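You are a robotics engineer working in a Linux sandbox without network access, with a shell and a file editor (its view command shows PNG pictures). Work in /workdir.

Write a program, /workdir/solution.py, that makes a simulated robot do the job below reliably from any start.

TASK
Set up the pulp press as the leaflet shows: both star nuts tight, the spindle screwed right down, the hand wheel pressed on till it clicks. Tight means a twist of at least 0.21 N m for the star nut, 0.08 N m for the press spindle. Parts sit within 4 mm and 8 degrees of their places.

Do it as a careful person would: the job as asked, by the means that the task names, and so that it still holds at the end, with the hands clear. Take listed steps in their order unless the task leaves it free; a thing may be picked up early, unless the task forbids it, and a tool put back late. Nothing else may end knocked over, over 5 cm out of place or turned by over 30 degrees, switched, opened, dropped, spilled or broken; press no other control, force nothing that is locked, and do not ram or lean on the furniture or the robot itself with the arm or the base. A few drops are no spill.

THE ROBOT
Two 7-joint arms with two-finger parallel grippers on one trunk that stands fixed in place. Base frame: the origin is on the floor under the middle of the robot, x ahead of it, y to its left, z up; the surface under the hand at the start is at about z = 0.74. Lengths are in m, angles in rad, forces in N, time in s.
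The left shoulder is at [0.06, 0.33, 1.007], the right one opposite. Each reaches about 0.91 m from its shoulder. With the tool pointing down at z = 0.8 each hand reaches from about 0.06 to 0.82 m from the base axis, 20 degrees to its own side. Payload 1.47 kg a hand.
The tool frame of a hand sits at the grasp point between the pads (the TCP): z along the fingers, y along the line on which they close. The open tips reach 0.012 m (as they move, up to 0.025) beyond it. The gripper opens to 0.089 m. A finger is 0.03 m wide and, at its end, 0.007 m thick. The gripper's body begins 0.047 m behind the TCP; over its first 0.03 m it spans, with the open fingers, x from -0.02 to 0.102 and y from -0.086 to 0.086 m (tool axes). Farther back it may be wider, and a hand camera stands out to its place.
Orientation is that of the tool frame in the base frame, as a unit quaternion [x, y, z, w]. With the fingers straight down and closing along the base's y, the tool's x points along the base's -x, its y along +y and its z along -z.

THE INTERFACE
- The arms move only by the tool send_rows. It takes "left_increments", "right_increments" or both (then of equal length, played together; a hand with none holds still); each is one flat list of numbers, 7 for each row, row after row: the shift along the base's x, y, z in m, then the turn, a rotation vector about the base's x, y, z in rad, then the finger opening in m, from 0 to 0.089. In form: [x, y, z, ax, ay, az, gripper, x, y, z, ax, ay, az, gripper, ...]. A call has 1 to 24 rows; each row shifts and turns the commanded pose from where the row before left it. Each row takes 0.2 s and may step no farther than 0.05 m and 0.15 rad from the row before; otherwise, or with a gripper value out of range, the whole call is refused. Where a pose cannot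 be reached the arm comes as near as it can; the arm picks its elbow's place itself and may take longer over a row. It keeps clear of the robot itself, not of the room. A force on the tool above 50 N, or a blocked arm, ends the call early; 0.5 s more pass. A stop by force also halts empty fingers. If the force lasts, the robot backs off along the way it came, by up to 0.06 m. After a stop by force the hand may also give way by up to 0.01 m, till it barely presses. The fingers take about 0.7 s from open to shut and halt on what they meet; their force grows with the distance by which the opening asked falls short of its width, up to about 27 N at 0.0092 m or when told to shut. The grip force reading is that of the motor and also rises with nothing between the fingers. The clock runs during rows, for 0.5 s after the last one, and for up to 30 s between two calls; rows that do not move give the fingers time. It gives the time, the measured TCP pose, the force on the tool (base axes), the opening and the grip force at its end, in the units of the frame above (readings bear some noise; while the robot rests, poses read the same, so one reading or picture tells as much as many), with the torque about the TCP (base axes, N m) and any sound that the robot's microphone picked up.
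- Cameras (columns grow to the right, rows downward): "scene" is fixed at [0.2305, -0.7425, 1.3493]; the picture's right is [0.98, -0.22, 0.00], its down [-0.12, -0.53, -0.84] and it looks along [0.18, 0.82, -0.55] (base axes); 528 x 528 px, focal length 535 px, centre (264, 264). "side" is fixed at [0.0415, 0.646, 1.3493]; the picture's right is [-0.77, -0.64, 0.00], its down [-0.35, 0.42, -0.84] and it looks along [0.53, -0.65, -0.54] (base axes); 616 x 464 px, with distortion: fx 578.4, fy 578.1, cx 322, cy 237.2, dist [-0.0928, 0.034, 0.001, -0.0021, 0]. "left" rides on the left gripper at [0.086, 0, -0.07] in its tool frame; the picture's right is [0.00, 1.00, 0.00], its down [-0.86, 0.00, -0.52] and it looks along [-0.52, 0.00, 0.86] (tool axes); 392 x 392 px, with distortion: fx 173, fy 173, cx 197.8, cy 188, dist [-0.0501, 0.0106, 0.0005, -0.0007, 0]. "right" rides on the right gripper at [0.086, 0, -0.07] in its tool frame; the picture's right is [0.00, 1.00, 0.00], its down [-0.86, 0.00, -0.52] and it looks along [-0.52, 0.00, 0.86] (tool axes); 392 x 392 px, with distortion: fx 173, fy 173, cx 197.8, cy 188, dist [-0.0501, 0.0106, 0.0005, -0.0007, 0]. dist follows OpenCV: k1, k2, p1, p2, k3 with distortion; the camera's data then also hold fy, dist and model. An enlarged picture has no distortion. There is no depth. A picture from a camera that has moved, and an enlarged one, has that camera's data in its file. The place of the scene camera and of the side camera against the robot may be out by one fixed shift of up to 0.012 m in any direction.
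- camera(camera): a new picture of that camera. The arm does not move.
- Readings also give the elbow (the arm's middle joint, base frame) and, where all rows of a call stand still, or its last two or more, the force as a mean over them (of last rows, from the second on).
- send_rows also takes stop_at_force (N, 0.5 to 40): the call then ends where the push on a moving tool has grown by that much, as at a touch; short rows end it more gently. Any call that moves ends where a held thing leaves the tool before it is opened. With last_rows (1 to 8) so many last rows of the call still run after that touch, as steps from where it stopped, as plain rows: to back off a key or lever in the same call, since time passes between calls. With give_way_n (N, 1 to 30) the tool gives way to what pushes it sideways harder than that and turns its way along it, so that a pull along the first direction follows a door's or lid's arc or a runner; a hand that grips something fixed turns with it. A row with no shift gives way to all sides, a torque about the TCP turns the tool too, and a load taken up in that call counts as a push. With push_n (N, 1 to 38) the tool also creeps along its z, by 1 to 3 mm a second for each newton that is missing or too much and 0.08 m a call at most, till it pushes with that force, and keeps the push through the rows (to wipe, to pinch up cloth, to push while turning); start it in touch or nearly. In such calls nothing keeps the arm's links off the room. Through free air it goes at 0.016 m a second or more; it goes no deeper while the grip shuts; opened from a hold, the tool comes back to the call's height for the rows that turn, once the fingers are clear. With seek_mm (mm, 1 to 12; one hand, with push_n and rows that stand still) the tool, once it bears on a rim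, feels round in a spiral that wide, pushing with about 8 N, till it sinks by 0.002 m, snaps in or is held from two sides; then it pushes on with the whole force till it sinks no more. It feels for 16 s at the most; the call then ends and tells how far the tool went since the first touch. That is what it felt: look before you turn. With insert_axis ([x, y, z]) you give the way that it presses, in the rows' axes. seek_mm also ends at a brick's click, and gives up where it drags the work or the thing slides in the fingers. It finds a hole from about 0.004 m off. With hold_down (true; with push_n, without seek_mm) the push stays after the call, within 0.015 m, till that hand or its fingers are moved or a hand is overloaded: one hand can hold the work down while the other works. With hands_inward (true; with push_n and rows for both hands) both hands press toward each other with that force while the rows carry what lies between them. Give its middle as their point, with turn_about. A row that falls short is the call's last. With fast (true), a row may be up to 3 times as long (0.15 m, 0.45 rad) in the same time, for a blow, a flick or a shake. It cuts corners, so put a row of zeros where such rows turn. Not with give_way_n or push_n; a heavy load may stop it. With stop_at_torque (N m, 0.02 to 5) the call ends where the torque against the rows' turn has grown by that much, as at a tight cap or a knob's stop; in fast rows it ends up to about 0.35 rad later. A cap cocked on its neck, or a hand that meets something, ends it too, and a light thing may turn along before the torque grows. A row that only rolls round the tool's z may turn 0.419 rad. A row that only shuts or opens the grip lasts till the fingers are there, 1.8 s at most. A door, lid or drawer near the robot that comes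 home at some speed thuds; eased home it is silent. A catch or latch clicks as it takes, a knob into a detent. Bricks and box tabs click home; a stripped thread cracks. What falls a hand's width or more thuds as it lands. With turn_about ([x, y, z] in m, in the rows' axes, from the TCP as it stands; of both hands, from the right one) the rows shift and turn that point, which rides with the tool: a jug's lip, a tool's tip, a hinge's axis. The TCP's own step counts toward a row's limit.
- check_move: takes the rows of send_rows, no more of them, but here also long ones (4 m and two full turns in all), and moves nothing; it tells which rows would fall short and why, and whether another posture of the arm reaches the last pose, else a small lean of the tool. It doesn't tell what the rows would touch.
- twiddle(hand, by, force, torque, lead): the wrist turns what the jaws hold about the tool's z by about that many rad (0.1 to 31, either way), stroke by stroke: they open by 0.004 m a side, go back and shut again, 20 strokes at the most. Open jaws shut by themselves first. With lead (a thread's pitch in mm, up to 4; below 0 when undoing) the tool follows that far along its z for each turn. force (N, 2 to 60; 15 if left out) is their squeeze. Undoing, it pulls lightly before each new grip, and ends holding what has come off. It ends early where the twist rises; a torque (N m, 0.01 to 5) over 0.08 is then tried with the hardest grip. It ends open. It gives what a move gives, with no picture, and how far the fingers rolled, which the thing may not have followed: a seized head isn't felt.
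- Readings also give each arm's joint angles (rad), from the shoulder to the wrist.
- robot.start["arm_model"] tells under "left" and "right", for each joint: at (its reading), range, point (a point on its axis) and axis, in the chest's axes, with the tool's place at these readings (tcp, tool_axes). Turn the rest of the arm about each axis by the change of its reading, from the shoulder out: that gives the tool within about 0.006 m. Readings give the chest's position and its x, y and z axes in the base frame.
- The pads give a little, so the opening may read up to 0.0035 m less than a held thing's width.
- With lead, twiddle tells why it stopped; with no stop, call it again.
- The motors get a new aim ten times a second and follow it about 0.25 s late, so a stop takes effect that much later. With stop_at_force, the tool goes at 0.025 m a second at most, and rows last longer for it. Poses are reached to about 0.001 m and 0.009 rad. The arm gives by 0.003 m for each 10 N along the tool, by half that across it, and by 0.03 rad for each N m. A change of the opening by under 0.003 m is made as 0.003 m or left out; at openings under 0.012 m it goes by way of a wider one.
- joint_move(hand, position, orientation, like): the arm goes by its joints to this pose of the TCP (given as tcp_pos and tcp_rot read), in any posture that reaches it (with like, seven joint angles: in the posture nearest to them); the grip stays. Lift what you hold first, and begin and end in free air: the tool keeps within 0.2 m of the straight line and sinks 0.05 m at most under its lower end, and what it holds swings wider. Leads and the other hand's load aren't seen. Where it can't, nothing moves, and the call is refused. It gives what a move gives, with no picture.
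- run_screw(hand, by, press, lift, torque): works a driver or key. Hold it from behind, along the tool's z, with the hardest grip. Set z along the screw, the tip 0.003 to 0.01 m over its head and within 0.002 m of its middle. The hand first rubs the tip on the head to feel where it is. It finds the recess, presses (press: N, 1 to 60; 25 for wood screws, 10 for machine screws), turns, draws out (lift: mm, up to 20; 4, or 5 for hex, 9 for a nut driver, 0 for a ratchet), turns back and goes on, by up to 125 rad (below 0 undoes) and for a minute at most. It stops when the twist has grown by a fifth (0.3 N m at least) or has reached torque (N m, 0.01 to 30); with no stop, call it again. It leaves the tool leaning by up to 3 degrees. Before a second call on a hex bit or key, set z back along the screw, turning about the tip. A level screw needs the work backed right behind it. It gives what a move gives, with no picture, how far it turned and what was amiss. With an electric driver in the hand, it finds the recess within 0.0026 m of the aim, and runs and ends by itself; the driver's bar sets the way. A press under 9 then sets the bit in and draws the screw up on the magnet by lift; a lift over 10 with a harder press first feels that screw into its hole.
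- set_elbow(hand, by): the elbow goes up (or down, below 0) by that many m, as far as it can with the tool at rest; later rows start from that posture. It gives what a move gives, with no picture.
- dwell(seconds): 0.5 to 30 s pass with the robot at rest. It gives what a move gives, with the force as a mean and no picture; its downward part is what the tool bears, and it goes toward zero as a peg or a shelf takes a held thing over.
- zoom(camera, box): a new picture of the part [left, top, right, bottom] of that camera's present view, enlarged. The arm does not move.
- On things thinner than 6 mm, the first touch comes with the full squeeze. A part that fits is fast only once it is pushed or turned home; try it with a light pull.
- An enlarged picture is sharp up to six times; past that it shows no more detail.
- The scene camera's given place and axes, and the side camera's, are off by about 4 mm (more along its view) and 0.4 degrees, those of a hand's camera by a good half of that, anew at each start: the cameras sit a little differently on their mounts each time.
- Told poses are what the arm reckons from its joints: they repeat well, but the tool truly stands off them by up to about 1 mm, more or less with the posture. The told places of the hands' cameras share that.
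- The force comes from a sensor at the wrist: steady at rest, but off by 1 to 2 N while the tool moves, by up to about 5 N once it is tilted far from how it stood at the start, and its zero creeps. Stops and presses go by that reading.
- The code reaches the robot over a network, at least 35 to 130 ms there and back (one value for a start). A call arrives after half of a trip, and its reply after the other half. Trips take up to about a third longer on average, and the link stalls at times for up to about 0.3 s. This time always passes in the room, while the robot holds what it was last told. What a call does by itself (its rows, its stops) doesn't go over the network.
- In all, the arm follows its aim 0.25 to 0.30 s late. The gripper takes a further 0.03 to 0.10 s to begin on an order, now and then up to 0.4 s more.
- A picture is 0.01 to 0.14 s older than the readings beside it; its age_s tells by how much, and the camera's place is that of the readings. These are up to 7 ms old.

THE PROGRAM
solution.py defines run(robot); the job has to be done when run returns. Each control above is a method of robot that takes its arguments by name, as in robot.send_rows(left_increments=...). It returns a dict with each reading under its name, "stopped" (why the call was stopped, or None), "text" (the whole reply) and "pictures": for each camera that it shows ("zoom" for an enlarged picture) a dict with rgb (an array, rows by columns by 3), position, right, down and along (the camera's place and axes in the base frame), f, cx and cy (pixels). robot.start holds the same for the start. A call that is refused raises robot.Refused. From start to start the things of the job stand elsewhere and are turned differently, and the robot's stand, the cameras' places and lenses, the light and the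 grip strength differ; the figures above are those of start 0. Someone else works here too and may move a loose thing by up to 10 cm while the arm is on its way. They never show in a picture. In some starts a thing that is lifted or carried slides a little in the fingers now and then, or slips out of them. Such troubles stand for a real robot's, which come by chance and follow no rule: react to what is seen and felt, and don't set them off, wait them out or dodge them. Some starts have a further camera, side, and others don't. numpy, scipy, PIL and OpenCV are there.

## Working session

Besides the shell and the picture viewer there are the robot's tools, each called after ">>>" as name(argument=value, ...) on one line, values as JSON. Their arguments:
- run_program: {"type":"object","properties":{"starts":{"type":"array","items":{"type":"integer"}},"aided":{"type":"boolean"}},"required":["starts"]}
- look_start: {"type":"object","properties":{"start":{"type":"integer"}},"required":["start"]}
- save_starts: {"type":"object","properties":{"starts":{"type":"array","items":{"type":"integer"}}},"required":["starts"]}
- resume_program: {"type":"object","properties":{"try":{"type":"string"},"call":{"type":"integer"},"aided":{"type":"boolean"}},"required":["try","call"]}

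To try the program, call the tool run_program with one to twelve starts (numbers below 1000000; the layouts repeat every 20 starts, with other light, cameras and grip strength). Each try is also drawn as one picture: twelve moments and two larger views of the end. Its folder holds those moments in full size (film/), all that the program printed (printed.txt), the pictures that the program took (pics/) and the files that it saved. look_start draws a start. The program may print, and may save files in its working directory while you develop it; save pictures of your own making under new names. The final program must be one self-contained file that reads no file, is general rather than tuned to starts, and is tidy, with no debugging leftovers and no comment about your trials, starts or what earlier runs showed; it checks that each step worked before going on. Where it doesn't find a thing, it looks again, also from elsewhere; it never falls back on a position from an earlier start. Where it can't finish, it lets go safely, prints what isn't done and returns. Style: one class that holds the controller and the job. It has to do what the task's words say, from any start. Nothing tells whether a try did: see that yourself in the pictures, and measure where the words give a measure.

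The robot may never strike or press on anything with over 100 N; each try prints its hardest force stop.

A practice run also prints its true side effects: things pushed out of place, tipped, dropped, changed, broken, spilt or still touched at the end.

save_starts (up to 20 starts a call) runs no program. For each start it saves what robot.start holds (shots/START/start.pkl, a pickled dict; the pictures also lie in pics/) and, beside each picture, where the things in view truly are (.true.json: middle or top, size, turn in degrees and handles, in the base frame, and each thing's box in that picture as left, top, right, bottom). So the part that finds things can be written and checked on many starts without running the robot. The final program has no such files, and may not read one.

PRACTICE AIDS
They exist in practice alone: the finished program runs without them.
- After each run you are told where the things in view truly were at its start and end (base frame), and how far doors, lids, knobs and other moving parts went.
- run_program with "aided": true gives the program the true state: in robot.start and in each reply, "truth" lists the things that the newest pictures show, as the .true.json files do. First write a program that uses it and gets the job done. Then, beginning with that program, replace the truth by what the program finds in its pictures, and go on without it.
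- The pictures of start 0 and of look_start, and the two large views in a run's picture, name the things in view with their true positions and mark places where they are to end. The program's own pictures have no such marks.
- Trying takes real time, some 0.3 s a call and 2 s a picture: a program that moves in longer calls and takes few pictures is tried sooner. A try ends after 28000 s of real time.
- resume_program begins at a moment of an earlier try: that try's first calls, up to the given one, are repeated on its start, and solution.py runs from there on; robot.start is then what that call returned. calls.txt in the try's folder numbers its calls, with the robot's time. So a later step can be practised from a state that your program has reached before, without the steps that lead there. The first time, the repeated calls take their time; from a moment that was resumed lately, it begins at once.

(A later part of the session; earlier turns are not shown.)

```bash
cd /workdir && cat src/a_shapes.py src/b0_head.py
```

```text
"""Sets up the pulp press with two arms, guided by the hand cameras and by touch.

The order is the leaflet's: cup, pan, basket, plate, two columns, beam, two star nuts,
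spindle, hand wheel. Poses are 4 x 4 matrices in the base frame; lengths are in metres.
"""
import re
from collections import namedtuple
from itertools import cycle
from types import SimpleNamespace

import cv2
import numpy as np
from numpy.linalg import inv, norm
from scipy.spatial import cKDTree
from scipy.spatial.transform import Rotation

TABLE = 0.74
HANDS = ('left', 'right')
SIDE = {'left': 1, 'right': -1}
WIDE_OPEN = 0.089
SQUEEZE = 0.006
TURN = 2 * np.pi
MAP_CORNER, MAP_CELL, MAP_SIZE = np.array([0.15, -0.6]), 0.008, (100, 150)
WORK_AREA = (0.2, -0.55), (0.9, 0.55)


# ---------------------------------------------------------------- poses and solids

def pose(place=(0, 0, 0), turn=(0, 0, 0)):
    matrix = np.eye(4)
    matrix[:3, :3] = Rotation.from_rotvec(turn).as_matrix()
    matrix[:3, 3] = place
    return matrix


def spin(yaw, place=(0, 0, 0)):
    return pose(place, (0, 0, yaw))


def shifted(matrix, by):
    return pose(by) @ matrix


def apply(matrix, points):
    return np.asarray(points) @ matrix[:3, :3].T + matrix[:3, 3]


def turn_between(start, end):
    return Rotation.from_matrix(end[..., :3, :3] @ np.swapaxes(start[..., :3, :3], -1, -2)).as_rotvec()


def yaw_of(matrix):
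    return np.arctan2(-matrix[..., 0, 1], matrix[..., 1, 1])


def lean_of(matrix):
    return np.arccos(np.clip(abs(matrix[2, 2]), 0, 1))


def lies(matrix):
    return lean_of(matrix) > 0.6


def wrapped(angle, period=TURN):
    return (angle + period / 2) % period - period / 2


def grid(*axes):
    return np.stack(np.meshgrid(*axes, indexing='ij'), -1).reshape(-1, len(axes))


DOWN = pose(turn=(0, np.pi, 0))
Solid = namedtuple('Solid', 'middle half round')


def drum(radius, low, high, x=0.0, y=0.0):
    return Solid(np.array([x, y, (low + high) / 2]), np.array([radius, radius, (high - low) / 2]), True)


def block(*limits):
    ends = np.sort(np.reshape(limits, (3, 2)), axis=1)
    return Solid(ends.mean(1), (ends[:, 1] - ends[:, 0]) / 2, False)


def skin(solid, spacing=0.005):
    """Points all over the surface of a solid."""
    spacing = max(spacing, solid.half.max() / 20)
    points = grid(*[np.linspace(-h, h, int(2 * h / spacing) + 2) for h in solid.half])
    points = points[(np.abs(points) > solid.half - 1e-9).any(1)]
    if solid.round:
        flat = points[:, :2]
        flat *= np.abs(flat).max(1, keepdims=True) / (norm(flat, axis=1, keepdims=True) + 1e-12)
    return points + solid.middle


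def hidden(points, eye, solids):
    """Which points a solid hides from the eye."""
    covered = np.zeros(len(points), bool)
    ray = eye - points + 1e-9
    for solid in solids:
        start, half = points - solid.middle, solid.half - 0.0003
        ends = np.sort([(-half - start) / ray, (half - start) / ray], axis=0)
        enter, leave = np.maximum(ends[0].max(1), 0), np.minimum(ends[1].min(1), 1)
        hit = enter < leave
        if solid.round:
            nearest = -(start * ray)[:, :2].sum(1) / (ray * ray)[:, :2].sum(1)
            nearest = np.minimum(np.maximum(nearest, enter), leave)
            hit &= norm((start + nearest[:, None] * ray)[:, :2], axis=1) < half[0]
        covered |= hit
    return covered


def within(points, solids, depth):
    """Which points lie at least that deep in a solid."""
    inside = np.zeros(len(points), bool)
    for solid in solids:
        offset = np.abs(points - solid.middle)
        if solid.round:
            offset[:, :2] = norm(offset[:, :2], axis=1, keepdims=True)
        inside |= (offset < solid.half - depth).all(1)
    return inside


def tip_of(opening):
    """How far the finger tips reach beyond the TCP."""
    return np.sqrt(0.055 ** 2 - (opening / 2 - 0.009) ** 2) - 0.030


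def gripper(opening):
    """The gripper's solids in the tool frame: the two pads first, the four behind the camera last."""
    tip, gap = tip_of(opening), opening / 2
    fingers = [block(-wide, wide, side * (gap + inner), side * (gap + outer), tip - back, tip - front)
               for wide, inner, outer, front, back in ((0.015, 0, 0.007, 0, 0.040),
                                                       (0.015, 0.007, 0.015, 0.011, 0.045),
                                                       (0.018, 0.004, 0.028, 0.040, 0.060))
               for side in (1, -1)]
    knuckle = max(gap + 0.041, 0.066)
    return fingers + [block(-0.020, 0.020, -knuckle, knuckle, -0.105, -0.040),
                      block(-0.038, 0.038, -0.052, 0.052, -0.170, -0.062),
                      block(0.065, 0.105, -0.018, 0.018, -0.095, -0.047),
                      block(0.030, 0.085, -0.010, 0.010, -0.140, -0.080),
                      block(-0.066, -0.030, -0.022, 0.022, -0.135, -0.080),
                      block(-0.055, 0.055, -0.055, 0.055, -0.300, -0.150)]


HAND_POINTS = np.concatenate([skin(solid, 0.02) for solid in gripper(0.04)])


# ---------------------------------------------------------------- what the things look like
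# An edge is an array of (point, direction) pairs in the thing's own frame.

def curve(points):
    steps = np.diff(points, axis=0)
    return np.stack([points[:-1] + steps / 2, steps / norm(steps, axis=1, keepdims=True)], 1)


def ring(radius, z, x=0.0, y=0.0, lobe=0.0):
    count = 48 if lobe else int(np.clip(radius * 2000, 12, 48))
    angle = np.linspace(0, TURN, count + 1)
    reach = radius / np.cos(np.pi / count) + lobe * np.cos(6 * angle)
    return curve(np.column_stack([x + reach * np.cos(angle), y + reach * np.sin(angle), z + 0 * angle]))


def line(start, end):
    length = norm(np.subtract(end, start))
    return curve(np.linspace(start, end, int(np.clip(length / 0.003, 3, 16)) + 1))


def frame(x0, x1, y0, y1, z):
    corners = [(x0, y0, z), (x1, y0, z), (x1, y1, z), (x0, y1, z)]
    return np.concatenate([line(corners[i - 1], corners[i]) for i in range(4)])


def dots(radius, z, x=0.0, y=0.0):
    angle = np.arange(8) * TURN / 8 + 0.2
    return np.column_stack([x + radius * np.cos(angle), y + radius * np.sin(angle), z + 0 * angle])


def coat(radius, *heights):
    """Points on the side of a drum that is up when it lies."""
    return [(radius * np.sin(angle), radius * np.cos(angle), z) for angle, z in grid([-0.4, 0, 0.4], heights)]


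def hereabouts(place):
    """A pose, and others a little beside it."""
    return [place] + [shifted(place, shift) for shift in dots(0.0035, 0)[::2]]


def shape(solids, edges, colours, period=0.0, rests=(np.eye(4),), flanks=(), hollow=0.0, sure=0.5):
    """period: the turn after which it looks the same, 0 if round. rests: its poses on the table.
    flanks: drums whose sides show as edges. colours: points by colour, the first at its heart.
    hollow: how deep the first solid is open from above. sure: the rating from which it counts as seen."""
    skins = [skin(solid) for solid in solids]
    lid = (norm(skins[0][:, :2], axis=1) < solids[0].half[0] - 0.004) & (skins[0][:, 2] > hollow)
    skins[0][lid, 2] -= hollow
    return SimpleNamespace(solids=solids, edges=np.concatenate(edges), period=period, rests=rests,
                           flanks=flanks, sure=sure, skins=skins, skin=np.concatenate(skins),
                           colours=[(name, np.array(points, float)) for name, points in colours])


def lying(height, slope=0.0, middle=0.0):
    return pose((0, 0, height), (np.pi / 2 + slope, 0, 0)) @ pose((0, 0, -middle))


ROD = 0.073
ROD_TOP = 0.168
CUP_SEAT = -0.0857
COLLAR = 0.012
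SPINDLE = [drum(0.0138, -0.006, 0.006), drum(0.006, 0.006, 0.020),
           drum(0.0058, -0.022, -0.006), drum(0.0045, -0.046, -0.022)]
NUT = [drum(0.0147, 0.006, 0.018), drum(0.0085, 0, 0.006)]
COLUMN = [drum(0.0099, 0, 0.086)]
RODS = [drum(0.004, 0.05, ROD_TOP, x) for x in (ROD, -ROD)]
ROD_ENDS = [ring(0.003, ROD_TOP, x) for x in (ROD, -ROD)]
ROD_FLANKS = [drum(0.004, 0.11, 0.165, x) for x in (ROD, -ROD)]
SHAPES = {
    'stand': shape(
        [block(-0.09, 0.09, -0.058, 0.058, 0, 0.0488), block(-0.031, 0.031, -0.116, -0.058, 0, 0.005)] + RODS,
        [frame(-0.0895, 0.0895, -0.0576, 0.0576, 0.0488), ring(0.0574, 0.058), ring(0.0548, 0.058),
         frame(-0.0306, 0.0306, -0.1154, -0.05, 0.005), ring(0.0239, 0.01, 0, CUP_SEAT)] + ROD_ENDS,
        [('green', dots(0.03, 0.05)), ('green', grid([-0.08, 0.08], [-0.048, -0.02, 0.02, 0.048], [0.05])),
         ('green', dots(0.018, 0.006, 0, CUP_SEAT))], TURN, flanks=ROD_FLANKS),
    'rods': shape(RODS, ROD_ENDS + [ring(0.0039, ROD_TOP - 0.0009, x) for x in (ROD, -ROD)], [], TURN,
                  flanks=ROD_FLANKS),
    'cup': shape(
        [drum(0.0195, 0, 0.02), drum(0.0222, 0.02, 0.04)],
        [ring(0.024, 0.0402), ring(0.0224, 0.0417), ring(0.0208, 0.04), ring(0.0196, 0)],
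        [('plain', dots(0.012, 0.04)), ('white', dots(0.0224, 0.0417))]),
    'pan': shape(
        [drum(0.052, 0, 0.024), block(-0.01, 0.01, -0.082, -0.05, 0.002, 0.008)],
        [ring(0.0522, 0.0242), ring(0.0487, 0.0242), line((-0.009, -0.056, 0.012), (-0.009, -0.082, 0.012)),
         line((0.009, -0.056, 0.012), (0.009, -0.082, 0.012)), line((-0.009, -0.082, 0.008), (0.009, -0.082, 0.008))],
        [('plain', dots(0.025, 0.024)), ('plain', grid([-0.003, 0.003], [-0.066, -0.076], [0.009]))], TURN,
        hollow=0.02),
    'basket': shape(
        [drum(0.04, 0, 0.06)], [ring(0.0401, 0.06), ring(0.0369, 0.06)],
        [('pulp', dots(0.015, 0.06)), ('plain', dots(0.0385, 0.06))], hollow=0.02),
    'plate': shape(
        [drum(0.036, 0, 0.004), drum(0.011, 0.004, 0.03)], [ring(0.0363, 0.004), ring(0.0101, 0.0298)],
        [('white', dots(0.005, 0.03)), ('white', dots(0.028, 0.004))], flanks=[drum(0.011, 0.006, 0.028)]),
    'column': shape(
        COLUMN, [ring(0.0096, 0.086), ring(0.0056, 0.086), ring(0.0044, 0.0858), ring(0.0099, 0)],
        [('plain', dots(0.0075, 0.086)), ('dark', dots(0.002, 0.086))],
        rests=[pose((0, 0, 0.01)), pose()], flanks=COLUMN),
    'beam': shape(
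        [block(-0.09, 0.09, -0.014, 0.014, 0, 0.016), drum(0.012, 0.016, 0.019)],
        [frame(-0.09, 0.09, -0.014, 0.014, 0.016), ring(0.0119, 0.0185), ring(0.0066, 0.019),
         ring(0.0046, 0.016, ROD), ring(0.0046, 0.016, -ROD)],
        [('gold', dots(0.0093, 0.019)),
         ('green', grid([-0.084, -0.055, -0.025, 0.025, 0.055, 0.084], [-0.008, 0.008], [0.016]))], np.pi),
    'nut': shape(
        [drum(0.0147, 0, 0.018)],
        [ring(0.0148, 0.018, lobe=0.0011), ring(0.0042, 0.018)],
        [('black', dots(0.009, 0.018))], TURN / 6),
    'spindle': shape(
        SPINDLE, [ring(0.0135, 0.006), ring(0.0135, -0.006), ring(0.0048, 0.02), ring(0.0035, -0.046)],
        [('gold', np.vstack([dots(0.0138, 0), dots(0.01, 0.006)])),
         ('plain', np.vstack([dots(0.003, 0.02), dots(0.0046, -0.03), dots(0.0046, -0.04)]))],
        flanks=SPINDLE, sure=0.38,
        rests=[pose((0, 0, 0.056)), lying(0.0145, -0.22), lying(0.014, 0.02), lying(0.0245, -0.22)]),
    'wheel': shape(
        [drum(0.0285, 0, 0.015)], [ring(radius, 0.015) for radius in (0.0062, 0.011, 0.0235, 0.0276)],
        [('red', dots(0.0086, 0.015)), ('red', dots(0.0255, 0.015))]),
    'peg board': shape(
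        [block(-0.026, 0.026, -0.088, 0.088, 0, 0.01), drum(0.015, 0.01, 0.04, 0, -0.06),
         drum(0.004, 0.01, 0.032), drum(0.004, 0.01, 0.032, 0, 0.06)],
        [frame(-0.026, 0.026, -0.088, 0.088, 0.0095), ring(0.015, 0.04, 0, -0.06), ring(0.0067, 0.04, 0, -0.06)],
        [('wood', grid([-0.019, 0.019], [-0.02, 0.02], [0.01])),
         ('wood', grid([-0.019, 0.019], [-0.08, -0.04, 0.04, 0.08], [0.01]))], TURN),
    'bottle': shape(
        [drum(0.0245, 0, 0.064), drum(0.014, 0.064, 0.08)], [ring(0.0125, 0.08), ring(0.0098, 0.08)],
        [('white', dots(0.0112, 0.08))]),
}

# The parts that may topple when they fall, as they look from the side.
TOPPLED = {
    'cup': shape(
        SHAPES['cup'].solids, [ring(0.0238, 0.0402), ring(0.0208, 0.04), ring(0.0192, 0)],
        [('cream', coat(0.0225, 0.012, 0.02, 0.028))], rests=[lying(0.0215, -0.095, 0.02)],
        flanks=[drum(0.0198 + 0.1 * low, low, low + 0.006) for low in (0.002, 0.011, 0.02, 0.029)], sure=0.56),
    'basket': shape(
        SHAPES['basket'].solids, [ring(0.0401, 0.06), ring(0.0369, 0.06), ring(0.04, 0), ring(0.0375, 0)],
        [('steel', coat(0.04, 0.012, 0.03, 0.048)), ('pulp', grid([-0.01, 0.01], [-0.03, -0.02], [-0.0005]))],
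        rests=[lying(0.04, 0, 0.03)], flanks=SHAPES['basket'].solids, sure=0.45),
    'column': shape(
        COLUMN, [ring(0.0096, 0), ring(0.0096, 0.086)],
        [('steel', coat(0.01, 0.04, 0.046)), ('steel', coat(0.01, 0.005, 0.02, 0.066, 0.081))],
        rests=[lying(0.0097, 0, 0.043)], flanks=COLUMN, sure=0.62),
    'nut': shape(
        NUT, [ring(0.0148, 0.018, lobe=0.0011), ring(0.0148, 0.006, lobe=0.0011), ring(0.0085, 0)],
        [('black', coat(0.015, 0.009, 0.015)), ('black', coat(0.009, 0.002))], rests=[lying(0.0148, 0, 0.012)], flanks=NUT),
}

# Colours as log(red / green), log(blue / green) and log brightness, each less the table's,
# and how far each of these may stray.
COLOURS = {
    'table': ((0.01, 0, 0), (0.04, 0.03, 0.3)),
    'green': ((-0.2, -0.25, -0.4), (0.1, 0.05, 0.35)),
    'plain': ((0.13, -0.14, 0), (0.045, 0.05, 0.4)),
    'steel': ((0.14, -0.13, 0.3), (0.055, 0.06, 0.6)),
    'cream': ((0.15, -0.11, 0.6), (0.06, 0.08, 0.45)),
    'white': ((0.16, -0.11, 0.55), (0.04, 0.04, 0.3)),
    'black': ((0.13, -0.09, -0.7), (0.04, 0.04, 0.25)),
    'dark': ((0.18, -0.18, -1.1), (0.1, 0.15, 0.45)),
    'gold': ((0.33, -0.8, -0.2), (0.08, 0.25, 0.6)),
    'pulp': ((0.33, -0.71, -0.55), (0.08, 0.08, 0.4)),
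    'wood': ((0.43, -0.45, -0.3), (0.05, 0.06, 0.3)),
    'red': ((1.07, -0.18, -0.45), (0.2, 0.06, 0.35)),
}


# How a part is taken: its width, how far above its foot the pads reach down, the places and
# directions on it (x, y, yaw) where the fingers may close, and where along its axis if it lies.
Hold = namedtuple('Hold', 'width reach sites waist', defaults=[0])
TILTS = 0, 0.15, -0.15, 0.3, -0.3, 0.45, -0.45, 0.6, -0.6
ALL_ROUND = grid([0], [0], np.arange(24) * TURN / 24)
HOLDS = {
    'cup': Hold(0.0473, 0.016, ALL_ROUND, 0.026),
    'pan': Hold(0.0047, 0.0105, [(-0.0505 * np.sin(angle), 0.0505 * np.cos(angle), angle + flip)
                                 for angle in np.linspace(-0.4, 0.4, 5) for flip in (0, np.pi)]),
    'basket': Hold(0.0797, 0.033, ALL_ROUND, 0.04),
    'plate': Hold(0.022, 0.013, ALL_ROUND),
    'column': Hold(0.0188, 0.066, ALL_ROUND, 0.07),
    'beam': Hold(0.0279, 0.003, grid([0], [0], [0, np.pi])),
    'nut': Hold(0.031, 0.003, ALL_ROUND[::2], 0.009),
    'spindle': Hold(0.0276, -0.007, ALL_ROUND),
    'wheel': Hold(0.0577, 0.003, ALL_ROUND),
}
SLENDER = 'column', 'spindle'

# A step of the leaflet: the part, the thing it goes onto, its seat in that thing's frame, the
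# height over the seat at which the two can first touch, how high the part is held for both to be
# seen, and the heights of ledges on which it may catch on its way down.
Step = namedtuple('Step', 'kind host seat entry sight ledges', defaults=[()])
STEPS = [
    Step('cup', 'stand', (0, CUP_SEAT, 0.005), 0.045, 0.07),
    Step('pan', 'stand', (0, 0, 0.05), 0.008, 0.05),
    Step('basket', 'pan', (0, 0, 0.004), 0.02, 0.06),
    Step('plate', 'basket', (0, 0, 0.04), 0.02, 0.06),
    Step('column', 'rods', (ROD, 0, 0.05), 0.118, 0.146),
    Step('column', 'rods', (-ROD, 0, 0.05), 0.118, 0.146),
    Step('beam', 'rods', (0, 0, 0.136), 0.032, 0.062, (0.016,)),
    Step('nut', 'rods', (ROD, 0, 0.159), 0.009, 0.04),
    Step('nut', 'rods', (-ROD, 0, 0.159), 0.009, 0.04),
    Step('spindle', 'beam', (0, 0, 0.045), 0.02, 0.055),
    Step('wheel', 'spindle', (0, 0, 0.009), 0.011, 0.07),
]

# A thread: how far the part goes down, and how far for each rad; the angle that it surely runs
# free; the twist that ends a stroke, the one that means tight and the one not to pass; the small
# steps and the whole angle of a tightening stroke, and how many of these have to be felt tight.
Thread = namedtuple('Thread', 'travel lead free touch tight most nudge sweep proofs')
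THREADS = {
    'nut': Thread(0.007, 0.00125 / TURN, np.inf, 0.15, 0.3, 0.38, 0.06, 0.9, 2),
    'spindle': Thread(0.010, 0.0017 / TURN, 26, 0.09, 0.15, 0.17, 0.04, 0.6, 1),
}

# The things to find at the start and how many of each, the most striking first.
STOCK = {'basket': 1, 'wheel': 1, 'pan': 1, 'plate': 1, 'peg board': 1, 'beam': 1, 'cup': 1,
         'bottle': 6, 'column': 2, 'nut': 2, 'spindle': 1}


class Setback(Exception):
    """A step did not go as it should."""


def looks(kind, place):
    return TOPPLED[kind] if kind in TOPPLED and lies(place) else SHAPES[kind]


def thing(kind, place, quality=1.0):
    return SimpleNamespace(kind=kind, shape=looks(kind, place), pose=place, quality=quality, placed=False, turned=0.0)


def plausible(item):
    return item.quality > item.shape.sure - 0.08


def surface(item):
    return apply(item.pose, item.shape.skin)


class PressJob:
    """The controller of both arms and the job that they do."""

    def __init__(self, robot):
        self.robot = robot
        self.now = start = robot.start
        self.opening = dict.fromkeys(HANDS, WIDE_OPEN)
        self.camera_error = {hand: np.zeros(6) for hand in HANDS}
        self.table_colour = {}
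        self.clutter = np.zeros(MAP_SIZE)
        self.things = []
        self.ghosts = []
        self.shunned = []
        self.parked = set()
        self.load = None
        self.clicked = False
        self.doubted = False
        self.sides = cycle([(-1.4, 1.4), (-0.6, 2.2), (-2.2, 0.6)])
        self.arm, self.optics = {}, {}
        chest = pose(start['chest position'])
        chest[:3, :3] = np.transpose(start['chest axes'])
        for hand in HANDS:
            model, picture = start['arm_model'][hand], start['pictures'][hand]
            tool = pose(model['tcp'])
            tool[:3, :3] = np.transpose(model['tool_axes'])
            axes = np.array(model['axis']) @ chest[:3, :3].T
            limits = np.array(model['range']) + np.outer([0.1, 0.1, 0.1, 0.1, 0.2, 0.1, 0.25], [1, -1])
            limits[3, 0] = 0.65
            self.arm[hand] = SimpleNamespace(at=np.array(model['at']), limits=limits, tool=chest @ tool,
                                             axes=axes / norm(axes, axis=1, keepdims=True),
                                             points=apply(chest, model['point']))
            self.optics[hand] = SimpleNamespace(mount=inv(self.tool(hand)) @ self.camera_pose(picture),
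                                                focal=picture['f'], size=min(picture['rgb'].shape[:2]),
                                                centre=np.array([picture['cx'], picture['cy']]))
```

```bash
cd /workdir && cat src/b_vision.py
```

```text
    # ------------------------------------------------------------ seeing

    def make_view(self, hand, rgb, camera, focal, centre, tool, opening):
        """A picture with its geometry, and a coarse copy with colours and edge directions."""
        image = np.log(cv2.GaussianBlur(rgb.astype(np.float32), (0, 0), 0.7) + 12)
        lens = np.array([[focal, 0, centre[0]], [0, focal, centre[1]], [0, 0, 1]])
        scale = min(1.0, 900 * (camera[2, 3] - TABLE - 0.03) / focal)
        small = cv2.resize(image, None, fx=scale, fy=scale, interpolation=cv2.INTER_AREA)
        along_u, along_v = (cv2.Sobel(small, cv2.CV_32F, *order) / 8 for order in ((1, 0), (0, 1)))
        strength = np.sqrt((along_u ** 2 + along_v ** 2).sum(2))
        angle = np.arctan2(2 * (along_u * along_v).sum(2), (along_u ** 2 - along_v ** 2).sum(2))
        strength = strength ** 2 / (strength ** 2 + 0.05 ** 2)
        ridges = [np.uint8(255 * strength * np.maximum(-np.cos(angle - step * TURN / 12), 0) ** 2)
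                  for step in range(12)]
        ridges = np.stack([cv2.blur(cv2.dilate(ridge, np.ones((3, 3))), (3, 3)) for ridge in ridges])
        colour = np.dstack([small[..., 0] - small[..., 1], small[..., 2] - small[..., 1], small.mean(2)])
        return SimpleNamespace(hand=hand, image=image, camera=camera, lens=lens, tool=tool, opening=opening,
                               scale=scale, ridges=ridges, colour=colour.astype(np.float16), tints={})

    def eye(self, view, error=None):
        """The camera's pose, corrected by what calibration has found."""
        error = self.camera_error[view.hand] if error is None else error
        return view.camera @ pose(error[:3], error[3:])

    def project(self, view, points, error=None):
        image = apply(inv(self.eye(view, error)), points) @ view.lens.T
        return image[..., :2] / np.maximum(image[..., 2:], 1e-3)

    def coarse_pixels(self, view, points):
        """Rows and columns in the coarse copy, and which of them lie in the picture."""
        pixels = self.project(view, points) * view.scale
        last = np.array(view.colour.shape[1::-1]) - 1
        column, row = np.moveaxis(np.clip(pixels, 0, last).astype(int), -1, 0)
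        return row, column, ((pixels >= 0) & (pixels <= last)).all(-1)

    def mask(self, views, apart):
        """Notes for each pixel of the coarse copies the top of the highest known solid that shows there."""
        solids = [apply(item.pose, points) for item in self.things if item is not apart for points in item.shape.skins]
        for view in views:
            view.cover = np.zeros(view.colour.shape[:2], np.float32)
            for points in sorted(solids, key=lambda solid: solid[:, 2].max()):
                pixels = np.clip(self.project(view, points) * view.scale, -9999, 9999).astype(np.int32)
                cv2.fillConvexPoly(view.cover, cv2.convexHull(pixels), float(points[:, 2].max()))

    def open_pixels(self, view, points):
        """Rows and columns in the coarse copy, which of them lie open, and how much each counts."""
        row, column, inside = self.coarse_pixels(view, points)
        clear = inside & (view.cover[row, column] < points[..., 2] + 0.002)
        return row, column, clear, 0.85 * clear + 0.15 * inside

    def tint(self, view, name):
        """How well each pixel of the coarse copy agrees with a colour, from 0 to 255."""
        if name not in view.tints:
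            middle, spread = COLOURS[name]
            stray = (view.colour - self.table_colour[view.hand] - middle) / spread
            view.tints[name] = np.uint8(255 / (1 + ((stray ** 2).sum(2) / 4) ** 2))
        return view.tints[name]

    def learn_table_colour(self, hand, views):
        patch = grid(np.arange(0.4, 0.62, 0.005), np.arange(-0.3, 0.3, 0.005), [TABLE])
        samples = []
        for view in views:
            row, column, inside = self.coarse_pixels(view, patch)
            samples.append(view.colour[row[inside], column[inside]])
        samples = np.concatenate(samples, dtype=float)
        blue = samples[:, 1] - samples[:, 0]
        self.table_colour[hand] = np.median(samples[blue > np.median(blue)], axis=0)

    @staticmethod
    def outline(form, eye):
        """The edges of a shape that show from an eye point given in its frame."""
        edges = [form.edges]
        for flank in form.flanks:
            towards, radius, half = (eye - flank.middle)[:2], flank.half[0], flank.half[2]
            if norm(towards) > 2 * radius:
                for side in (-1, 1):
                    angle = np.arctan2(towards[1], towards[0]) + side * np.arccos(radius / norm(towards))
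                    middle = flank.middle + radius * np.array([np.cos(angle), np.sin(angle), 0])
                    edges.append(line(middle - (0, 0, half), middle + (0, 0, half)))
        edges = np.concatenate(edges)
        return edges[~hidden(edges[:, 0], eye, form.solids)]

    def match(self, form, poses, views, heart_only=False):
        """How well the shape agrees with the pictures at each of many poses, from 0 to 1."""
        if len(poses) > 2000:
            return np.concatenate([self.match(form, some, views, heart_only) for some in np.array_split(poses, 8)])
        above = apply(inv(poses[0]), poses[0, :3, 3] + (0, 0, 0.5))
        edges = self.outline(form, above)
        edges = edges[::len(edges) // 60 + 1]
        turns, places = np.swapaxes(poses[:, :3, :3], 1, 2), poses[:, None, :3, 3]
        groups = form.colours[:1] if heart_only else form.colours
        hearts = form.colours[0][1].mean(0) @ turns + places[:, 0]
        total, seen = np.zeros((2, len(groups) + 1, len(poses)))
        for view in views:
            near = np.flatnonzero(self.coarse_pixels(view, hearts)[2])
            for index, (name, points) in enumerate(groups):
                covered = hidden(points, above, form.solids)
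                points = points if covered.all() else points[~covered]
                row, column, clear, count = self.open_pixels(view, points @ turns[near] + places[near])
                total[index, near] += (self.tint(view, name)[row, column] * clear).mean(1)
                seen[index, near] += count.mean(1)
            if not heart_only:
                points = edges[:, 0] @ turns[near] + places[near]
                row, column, clear, count = self.open_pixels(view, points)
                way = self.project(view, points + 1e-3 * edges[:, 1] @ turns[near]) - self.project(view, points)
                step = np.round(np.arctan2(way[..., 1], way[..., 0]) * 12 / np.pi).astype(int) % 12
                total[-1, near] += (view.ridges[step, row, column] * clear).mean(1)
                seen[-1, near] += count.mean(1)
        scores = total / 255 / np.maximum(seen, 0.8)
        scores = scores[0] if heart_only else scores[-1] * (0.1 + 0.9 * scores[:-1].mean(0))
        return scores * self.likelihood(hearts)

    def likelihood(self, places):
        """How likely a part is at each place: less so far from the stand or far out."""
        stand = self.things[0].pose[:3, 3] if self.things else places
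        beyond = np.maximum(norm((places - stand)[:, :2], axis=1) - 0.42, places[:, 0] - 0.7)
        return np.exp(-np.maximum(beyond, 0) / 0.15)

    def trace(self, view, form, place, reach, error, screens):
        """Looks across each edge of a shape for the nearest edge in the picture."""
        eye = self.eye(view, error)[:3, 3]
        edges = self.outline(form, apply(inv(place), eye))
        points = apply(place, edges[:, 0])
        pixels = self.project(view, points, error)
        way = self.project(view, apply(place, edges[:, 0] + 1e-4 * edges[:, 1]), error) - pixels
        way /= norm(way, axis=1, keepdims=True) + 1e-12
        size = np.median(apply(inv(self.eye(view, error)), points)[:, 2]) / view.lens[0, 0]
        reach = np.clip(reach / abs(size), 2, 30)
        keep = ((pixels > 3) & (pixels < np.array(view.image.shape[1::-1]) - 3)).all(1)
        for where, solids in [(view.tool, gripper(view.opening)[:-4])] + screens:
            keep &= ~hidden(apply(inv(where), points), apply(inv(where), eye), solids)
        if keep.sum() < 8:
            return None
        pixels, way = pixels[keep], way[keep]
        across = way[:, ::-1] * (1, -1)
        steps = np.arange(-reach - 1.5, reach + 1.6, 0.5)
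        profile = 0
        for aside in (-1.5, 0, 1.5):
            spots = (pixels + aside * way - 0.5)[:, None] + across[:, None] * steps[:, None]
            profile += cv2.remap(view.image, spots.astype(np.float32), None, cv2.INTER_CUBIC,
                                 borderMode=cv2.BORDER_REPLICATE) / 3
        slope = norm(profile[:, 2:] - profile[:, :-2], axis=2)
        before, middle, after = slope[:, :-2], slope[:, 1:-1], slope[:, 2:]
        peaks = np.where((middle >= before) & (middle >= after), middle, 0)
        best = np.arange(len(pixels)), (np.sqrt(peaks) * np.exp(-(steps[2:-2] / reach) ** 2)).argmax(1)
        bend = np.minimum((before - 2 * middle + after)[best], -1e-6)
        offset = steps[2:-2][best[1]] + np.clip(0.25 * (before - after)[best] / bend, -0.5, 0.5)
        return SimpleNamespace(view=view, points=edges[keep, 0], found=pixels + across * offset[:, None],
                               across=across * size, blur=max(0.0003, 0.6 * size),
                               weight=np.clip((peaks[best] - 0.015) / 0.05, 0, 1))

    def fit(self, item, views, slack, axes=np.eye(4), reach=0.003, screens=(), calibrate=False):
        """Fits a thing's edges to the pictures. slack says how far it may be off in each of three
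        shifts and three turns about the given axes. Gives the thing as seen, with the share of its
        edges that were found. With calibrate, the camera's own error is fitted as well."""
        hand, turn = views[0].hand, axes[:3, :3]
        spread = np.concatenate([slack, np.array([2, 2, 4, 4, 4, 4]) * 1e-3 * calibrate])
        free, values = np.flatnonzero(spread), np.concatenate([np.zeros(6), self.camera_error[hand] * calibrate])

        def placed(guess):
            moved = pose(turn=turn @ guess[3:6]) @ shifted(item.pose, -item.pose[:3, 3])
            return shifted(moved, item.pose[:3, 3] + turn @ guess[:3])

        def misses(guess, traces):
            return np.concatenate([((self.project(t.view, apply(placed(guess), t.points),
                                                  guess[6:] if calibrate else None) - t.found) * t.across).sum(1)
                                   for t in traces])

        for window in np.geomspace(reach * 1.2, 0.0008, 7):
            traces = [self.trace(view, item.shape, placed(values), window, values[6:] if calibrate else None,
                                 list(screens)) for view in views]
            traces = [t for t in traces if t]
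            if not traces:
                return thing(item.kind, item.pose, 0.0)
            miss = misses(values, traces)
            weight = np.concatenate([t.weight for t in traces])
            blur = np.concatenate([np.full(len(t.weight), t.blur) for t in traces])
            slopes = np.column_stack([(misses(values + 1e-5 * np.eye(12)[i], traces) - miss) / 1e-5 for i in free])
            step, prior = np.zeros(len(free)), 1 / spread[free] ** 2
            for _ in range(8):
                trust = weight / (1 + ((miss + slopes @ step) / np.maximum(blur, window / 4)) ** 2)
                weighted = slopes.T * trust / (3 * blur) ** 2
                step = -np.linalg.solve(weighted @ slopes + np.diag(prior), weighted @ miss + prior * values[free])
            values[free] += step
        quality = np.mean(weight * (np.abs(miss + slopes @ step) < 1.5 * blur)) * min(1, len(miss) / 30)
        if calibrate:
            self.camera_error[hand] = values[6:]
        return thing(item.kind, placed(values), quality)

    def best_fit(self, kind, guesses, views, slack, **options):
        """Fits a thing from each of several poses; a later one has to come out clearly better."""
        best = None
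        for guess in guesses:
            seen = self.fit(thing(kind, guess), views, slack, **options)
            if not best or seen.quality > best.quality + 0.05:
                best = seen
            if best.quality > 0.9:
                break
        return best

    def search(self, kind, views, low, high, rests, count):
        """Rough poses at which a kind of thing may lie between two corners of the table, best first."""
        cells = grid(np.arange(low[0], high[0], 0.003), np.arange(low[1], high[1], 0.003), [TABLE])
        found = []
        for rest in rests:
            form = looks(kind, rest)
            period = TURN if lies(rest) else form.period
            rough = np.arange(0, period, TURN / 30) if period > 2 and kind != 'pan' else [0]
            fine = np.arange(0, period or 0.01, 0.05)
            heart = self.match(form, self.poses_at(cells, [0], rest), views, heart_only=True)
            order = np.argsort(-heart)[:30000 // len(rough)]
            likely = cells[order[heart[order] >= max(0.4 * heart.max(), 0.05)]]
            if not len(likely):
                continue
            scores = self.match(form, self.poses_at(likely, rough, rest), views).reshape(len(likely), -1).max(1)
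            for _ in range(count):
                if scores.max() > 0.15:
                    cell = likely[scores.argmax()]
                    scores[norm(likely - cell, axis=1) < 0.015] = 0
                    poses = self.poses_at(cell + grid(*[np.linspace(-0.003, 0.003, 5)] * 2, [0]), fine, rest)
                    near = self.match(form, poses, views)
                    for _ in range(2 if lies(rest) else 1):
                        best = poses[near.argmax()]
                        found.append(thing(kind, best, near.max()))
                        near[poses[:, :3, 2] @ best[:3, 2] > 0] = 0
        return sorted(found, key=lambda item: -item.quality)

    @staticmethod
    def poses_at(places, yaws, rest):
        poses = np.tile([spin(yaw) @ rest for yaw in yaws], (len(places), 1, 1, 1))
        poses[..., :3, 3] += places[:, None]
        return poses.reshape(-1, 4, 4)

    def screens(self, *apart):
        """The things that may hide others."""
        return [(item.pose, item.shape.solids) for item in self.things if not any(item is own for own in apart)]

    def confirm(self, guess, views, apart=None):
        """Fits a thing that rests on something, and rates it by both its edges and its colours."""
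        slack = (0.003, 0.003, 0.002, 0.1, 0.1, 0.1) if lies(guess.pose) else (0.003, 0.003, 0, 0, 0, 0.1)
        points = apply(guess.pose, guess.shape.edges[:, 0])
        views = [view for view in views if self.open_pixels(view, points)[2].mean() > 0.5] or views
        seen = self.fit(guess, views, slack, screens=self.screens(apart))
        seen.quality = np.sqrt(seen.quality * self.match(seen.shape, seen.pose[None], views)[0])
        if lies(seen.pose):
            for where, solids in self.screens(apart):
                seen.quality *= max(1 - 3 * within(apply(inv(where), surface(seen)), solids, 0.002).mean(), 0)
        return seen

    def taken(self, guess, apart):
        """Whether a supposed thing would be inside or over one that is known."""
        heart = apply(guess.pose, guess.shape.colours[0][1]).mean(0)
        for other in self.things:
            if other is not apart and (other.kind != 'peg board' or guess.kind not in ('column', 'spindle', 'nut')):
                if norm(surface(other)[:, :2] - heart[:2], axis=1).min() < 0.006:
                    return True
        return any(ghost.kind == guess.kind and norm((ghost.pose - guess.pose)[:2, 3]) < 0.01 for ghost in self.ghosts)

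    def find(self, kind, views, low, high, count=1, apart=None, toppled=True):
        """Things of a kind in the pictures that are not known ones, the surest first."""
        self.mask(views, apart)
        rests = [*SHAPES[kind].rests, *(TOPPLED[kind].rests if toppled and kind in TOPPLED else [])]
        guesses = self.search(kind, views, low, high, rests, 2 * count + 4)
        guesses = [guess for guess in guesses if not self.taken(guess, apart)][:12]
        found = []
        for seen in sorted((self.confirm(guess, views, apart) for guess in guesses), key=lambda item: -item.quality):
            if all(norm((seen.pose - other.pose)[:2, 3]) > 0.02 for other in found):
                found.append(seen)
        return found[:count]

    def map_clutter(self, views):
        """For each cell of the table, how high something unknown may stand there: the space through
        which the bare table was seen is free."""
        levels = np.arange(TABLE + 0.005, 1.0, 0.01)
        cells = grid(*[np.arange(size) for size in MAP_SIZE]) * MAP_CELL + MAP_CORNER
        free = np.zeros((len(levels), len(cells)), bool)
        for view in views:
            bare = cv2.erode(self.tint(view, 'table'), np.ones((3, 3))) > 127
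            for layer, level in zip(free, levels):
                row, column, inside = self.coarse_pixels(view, np.insert(cells, 2, level, axis=1))
                layer |= inside & bare[row, column]
        height = 0.01 * np.cumprod(~free, axis=0).sum(0)
        known = cKDTree(np.concatenate([surface(item)[:, :2] for item in self.things]))
        height[known.query(cells, distance_upper_bound=0.015)[0] < 1] = 0
        self.clutter = height.reshape(MAP_SIZE)

    def clutter_at(self, points):
        cell = np.clip(np.round((points[..., :2] - MAP_CORNER) / MAP_CELL), 0, np.subtract(MAP_SIZE, 1)).astype(int)
        return self.clutter[cell[..., 0], cell[..., 1]]
```

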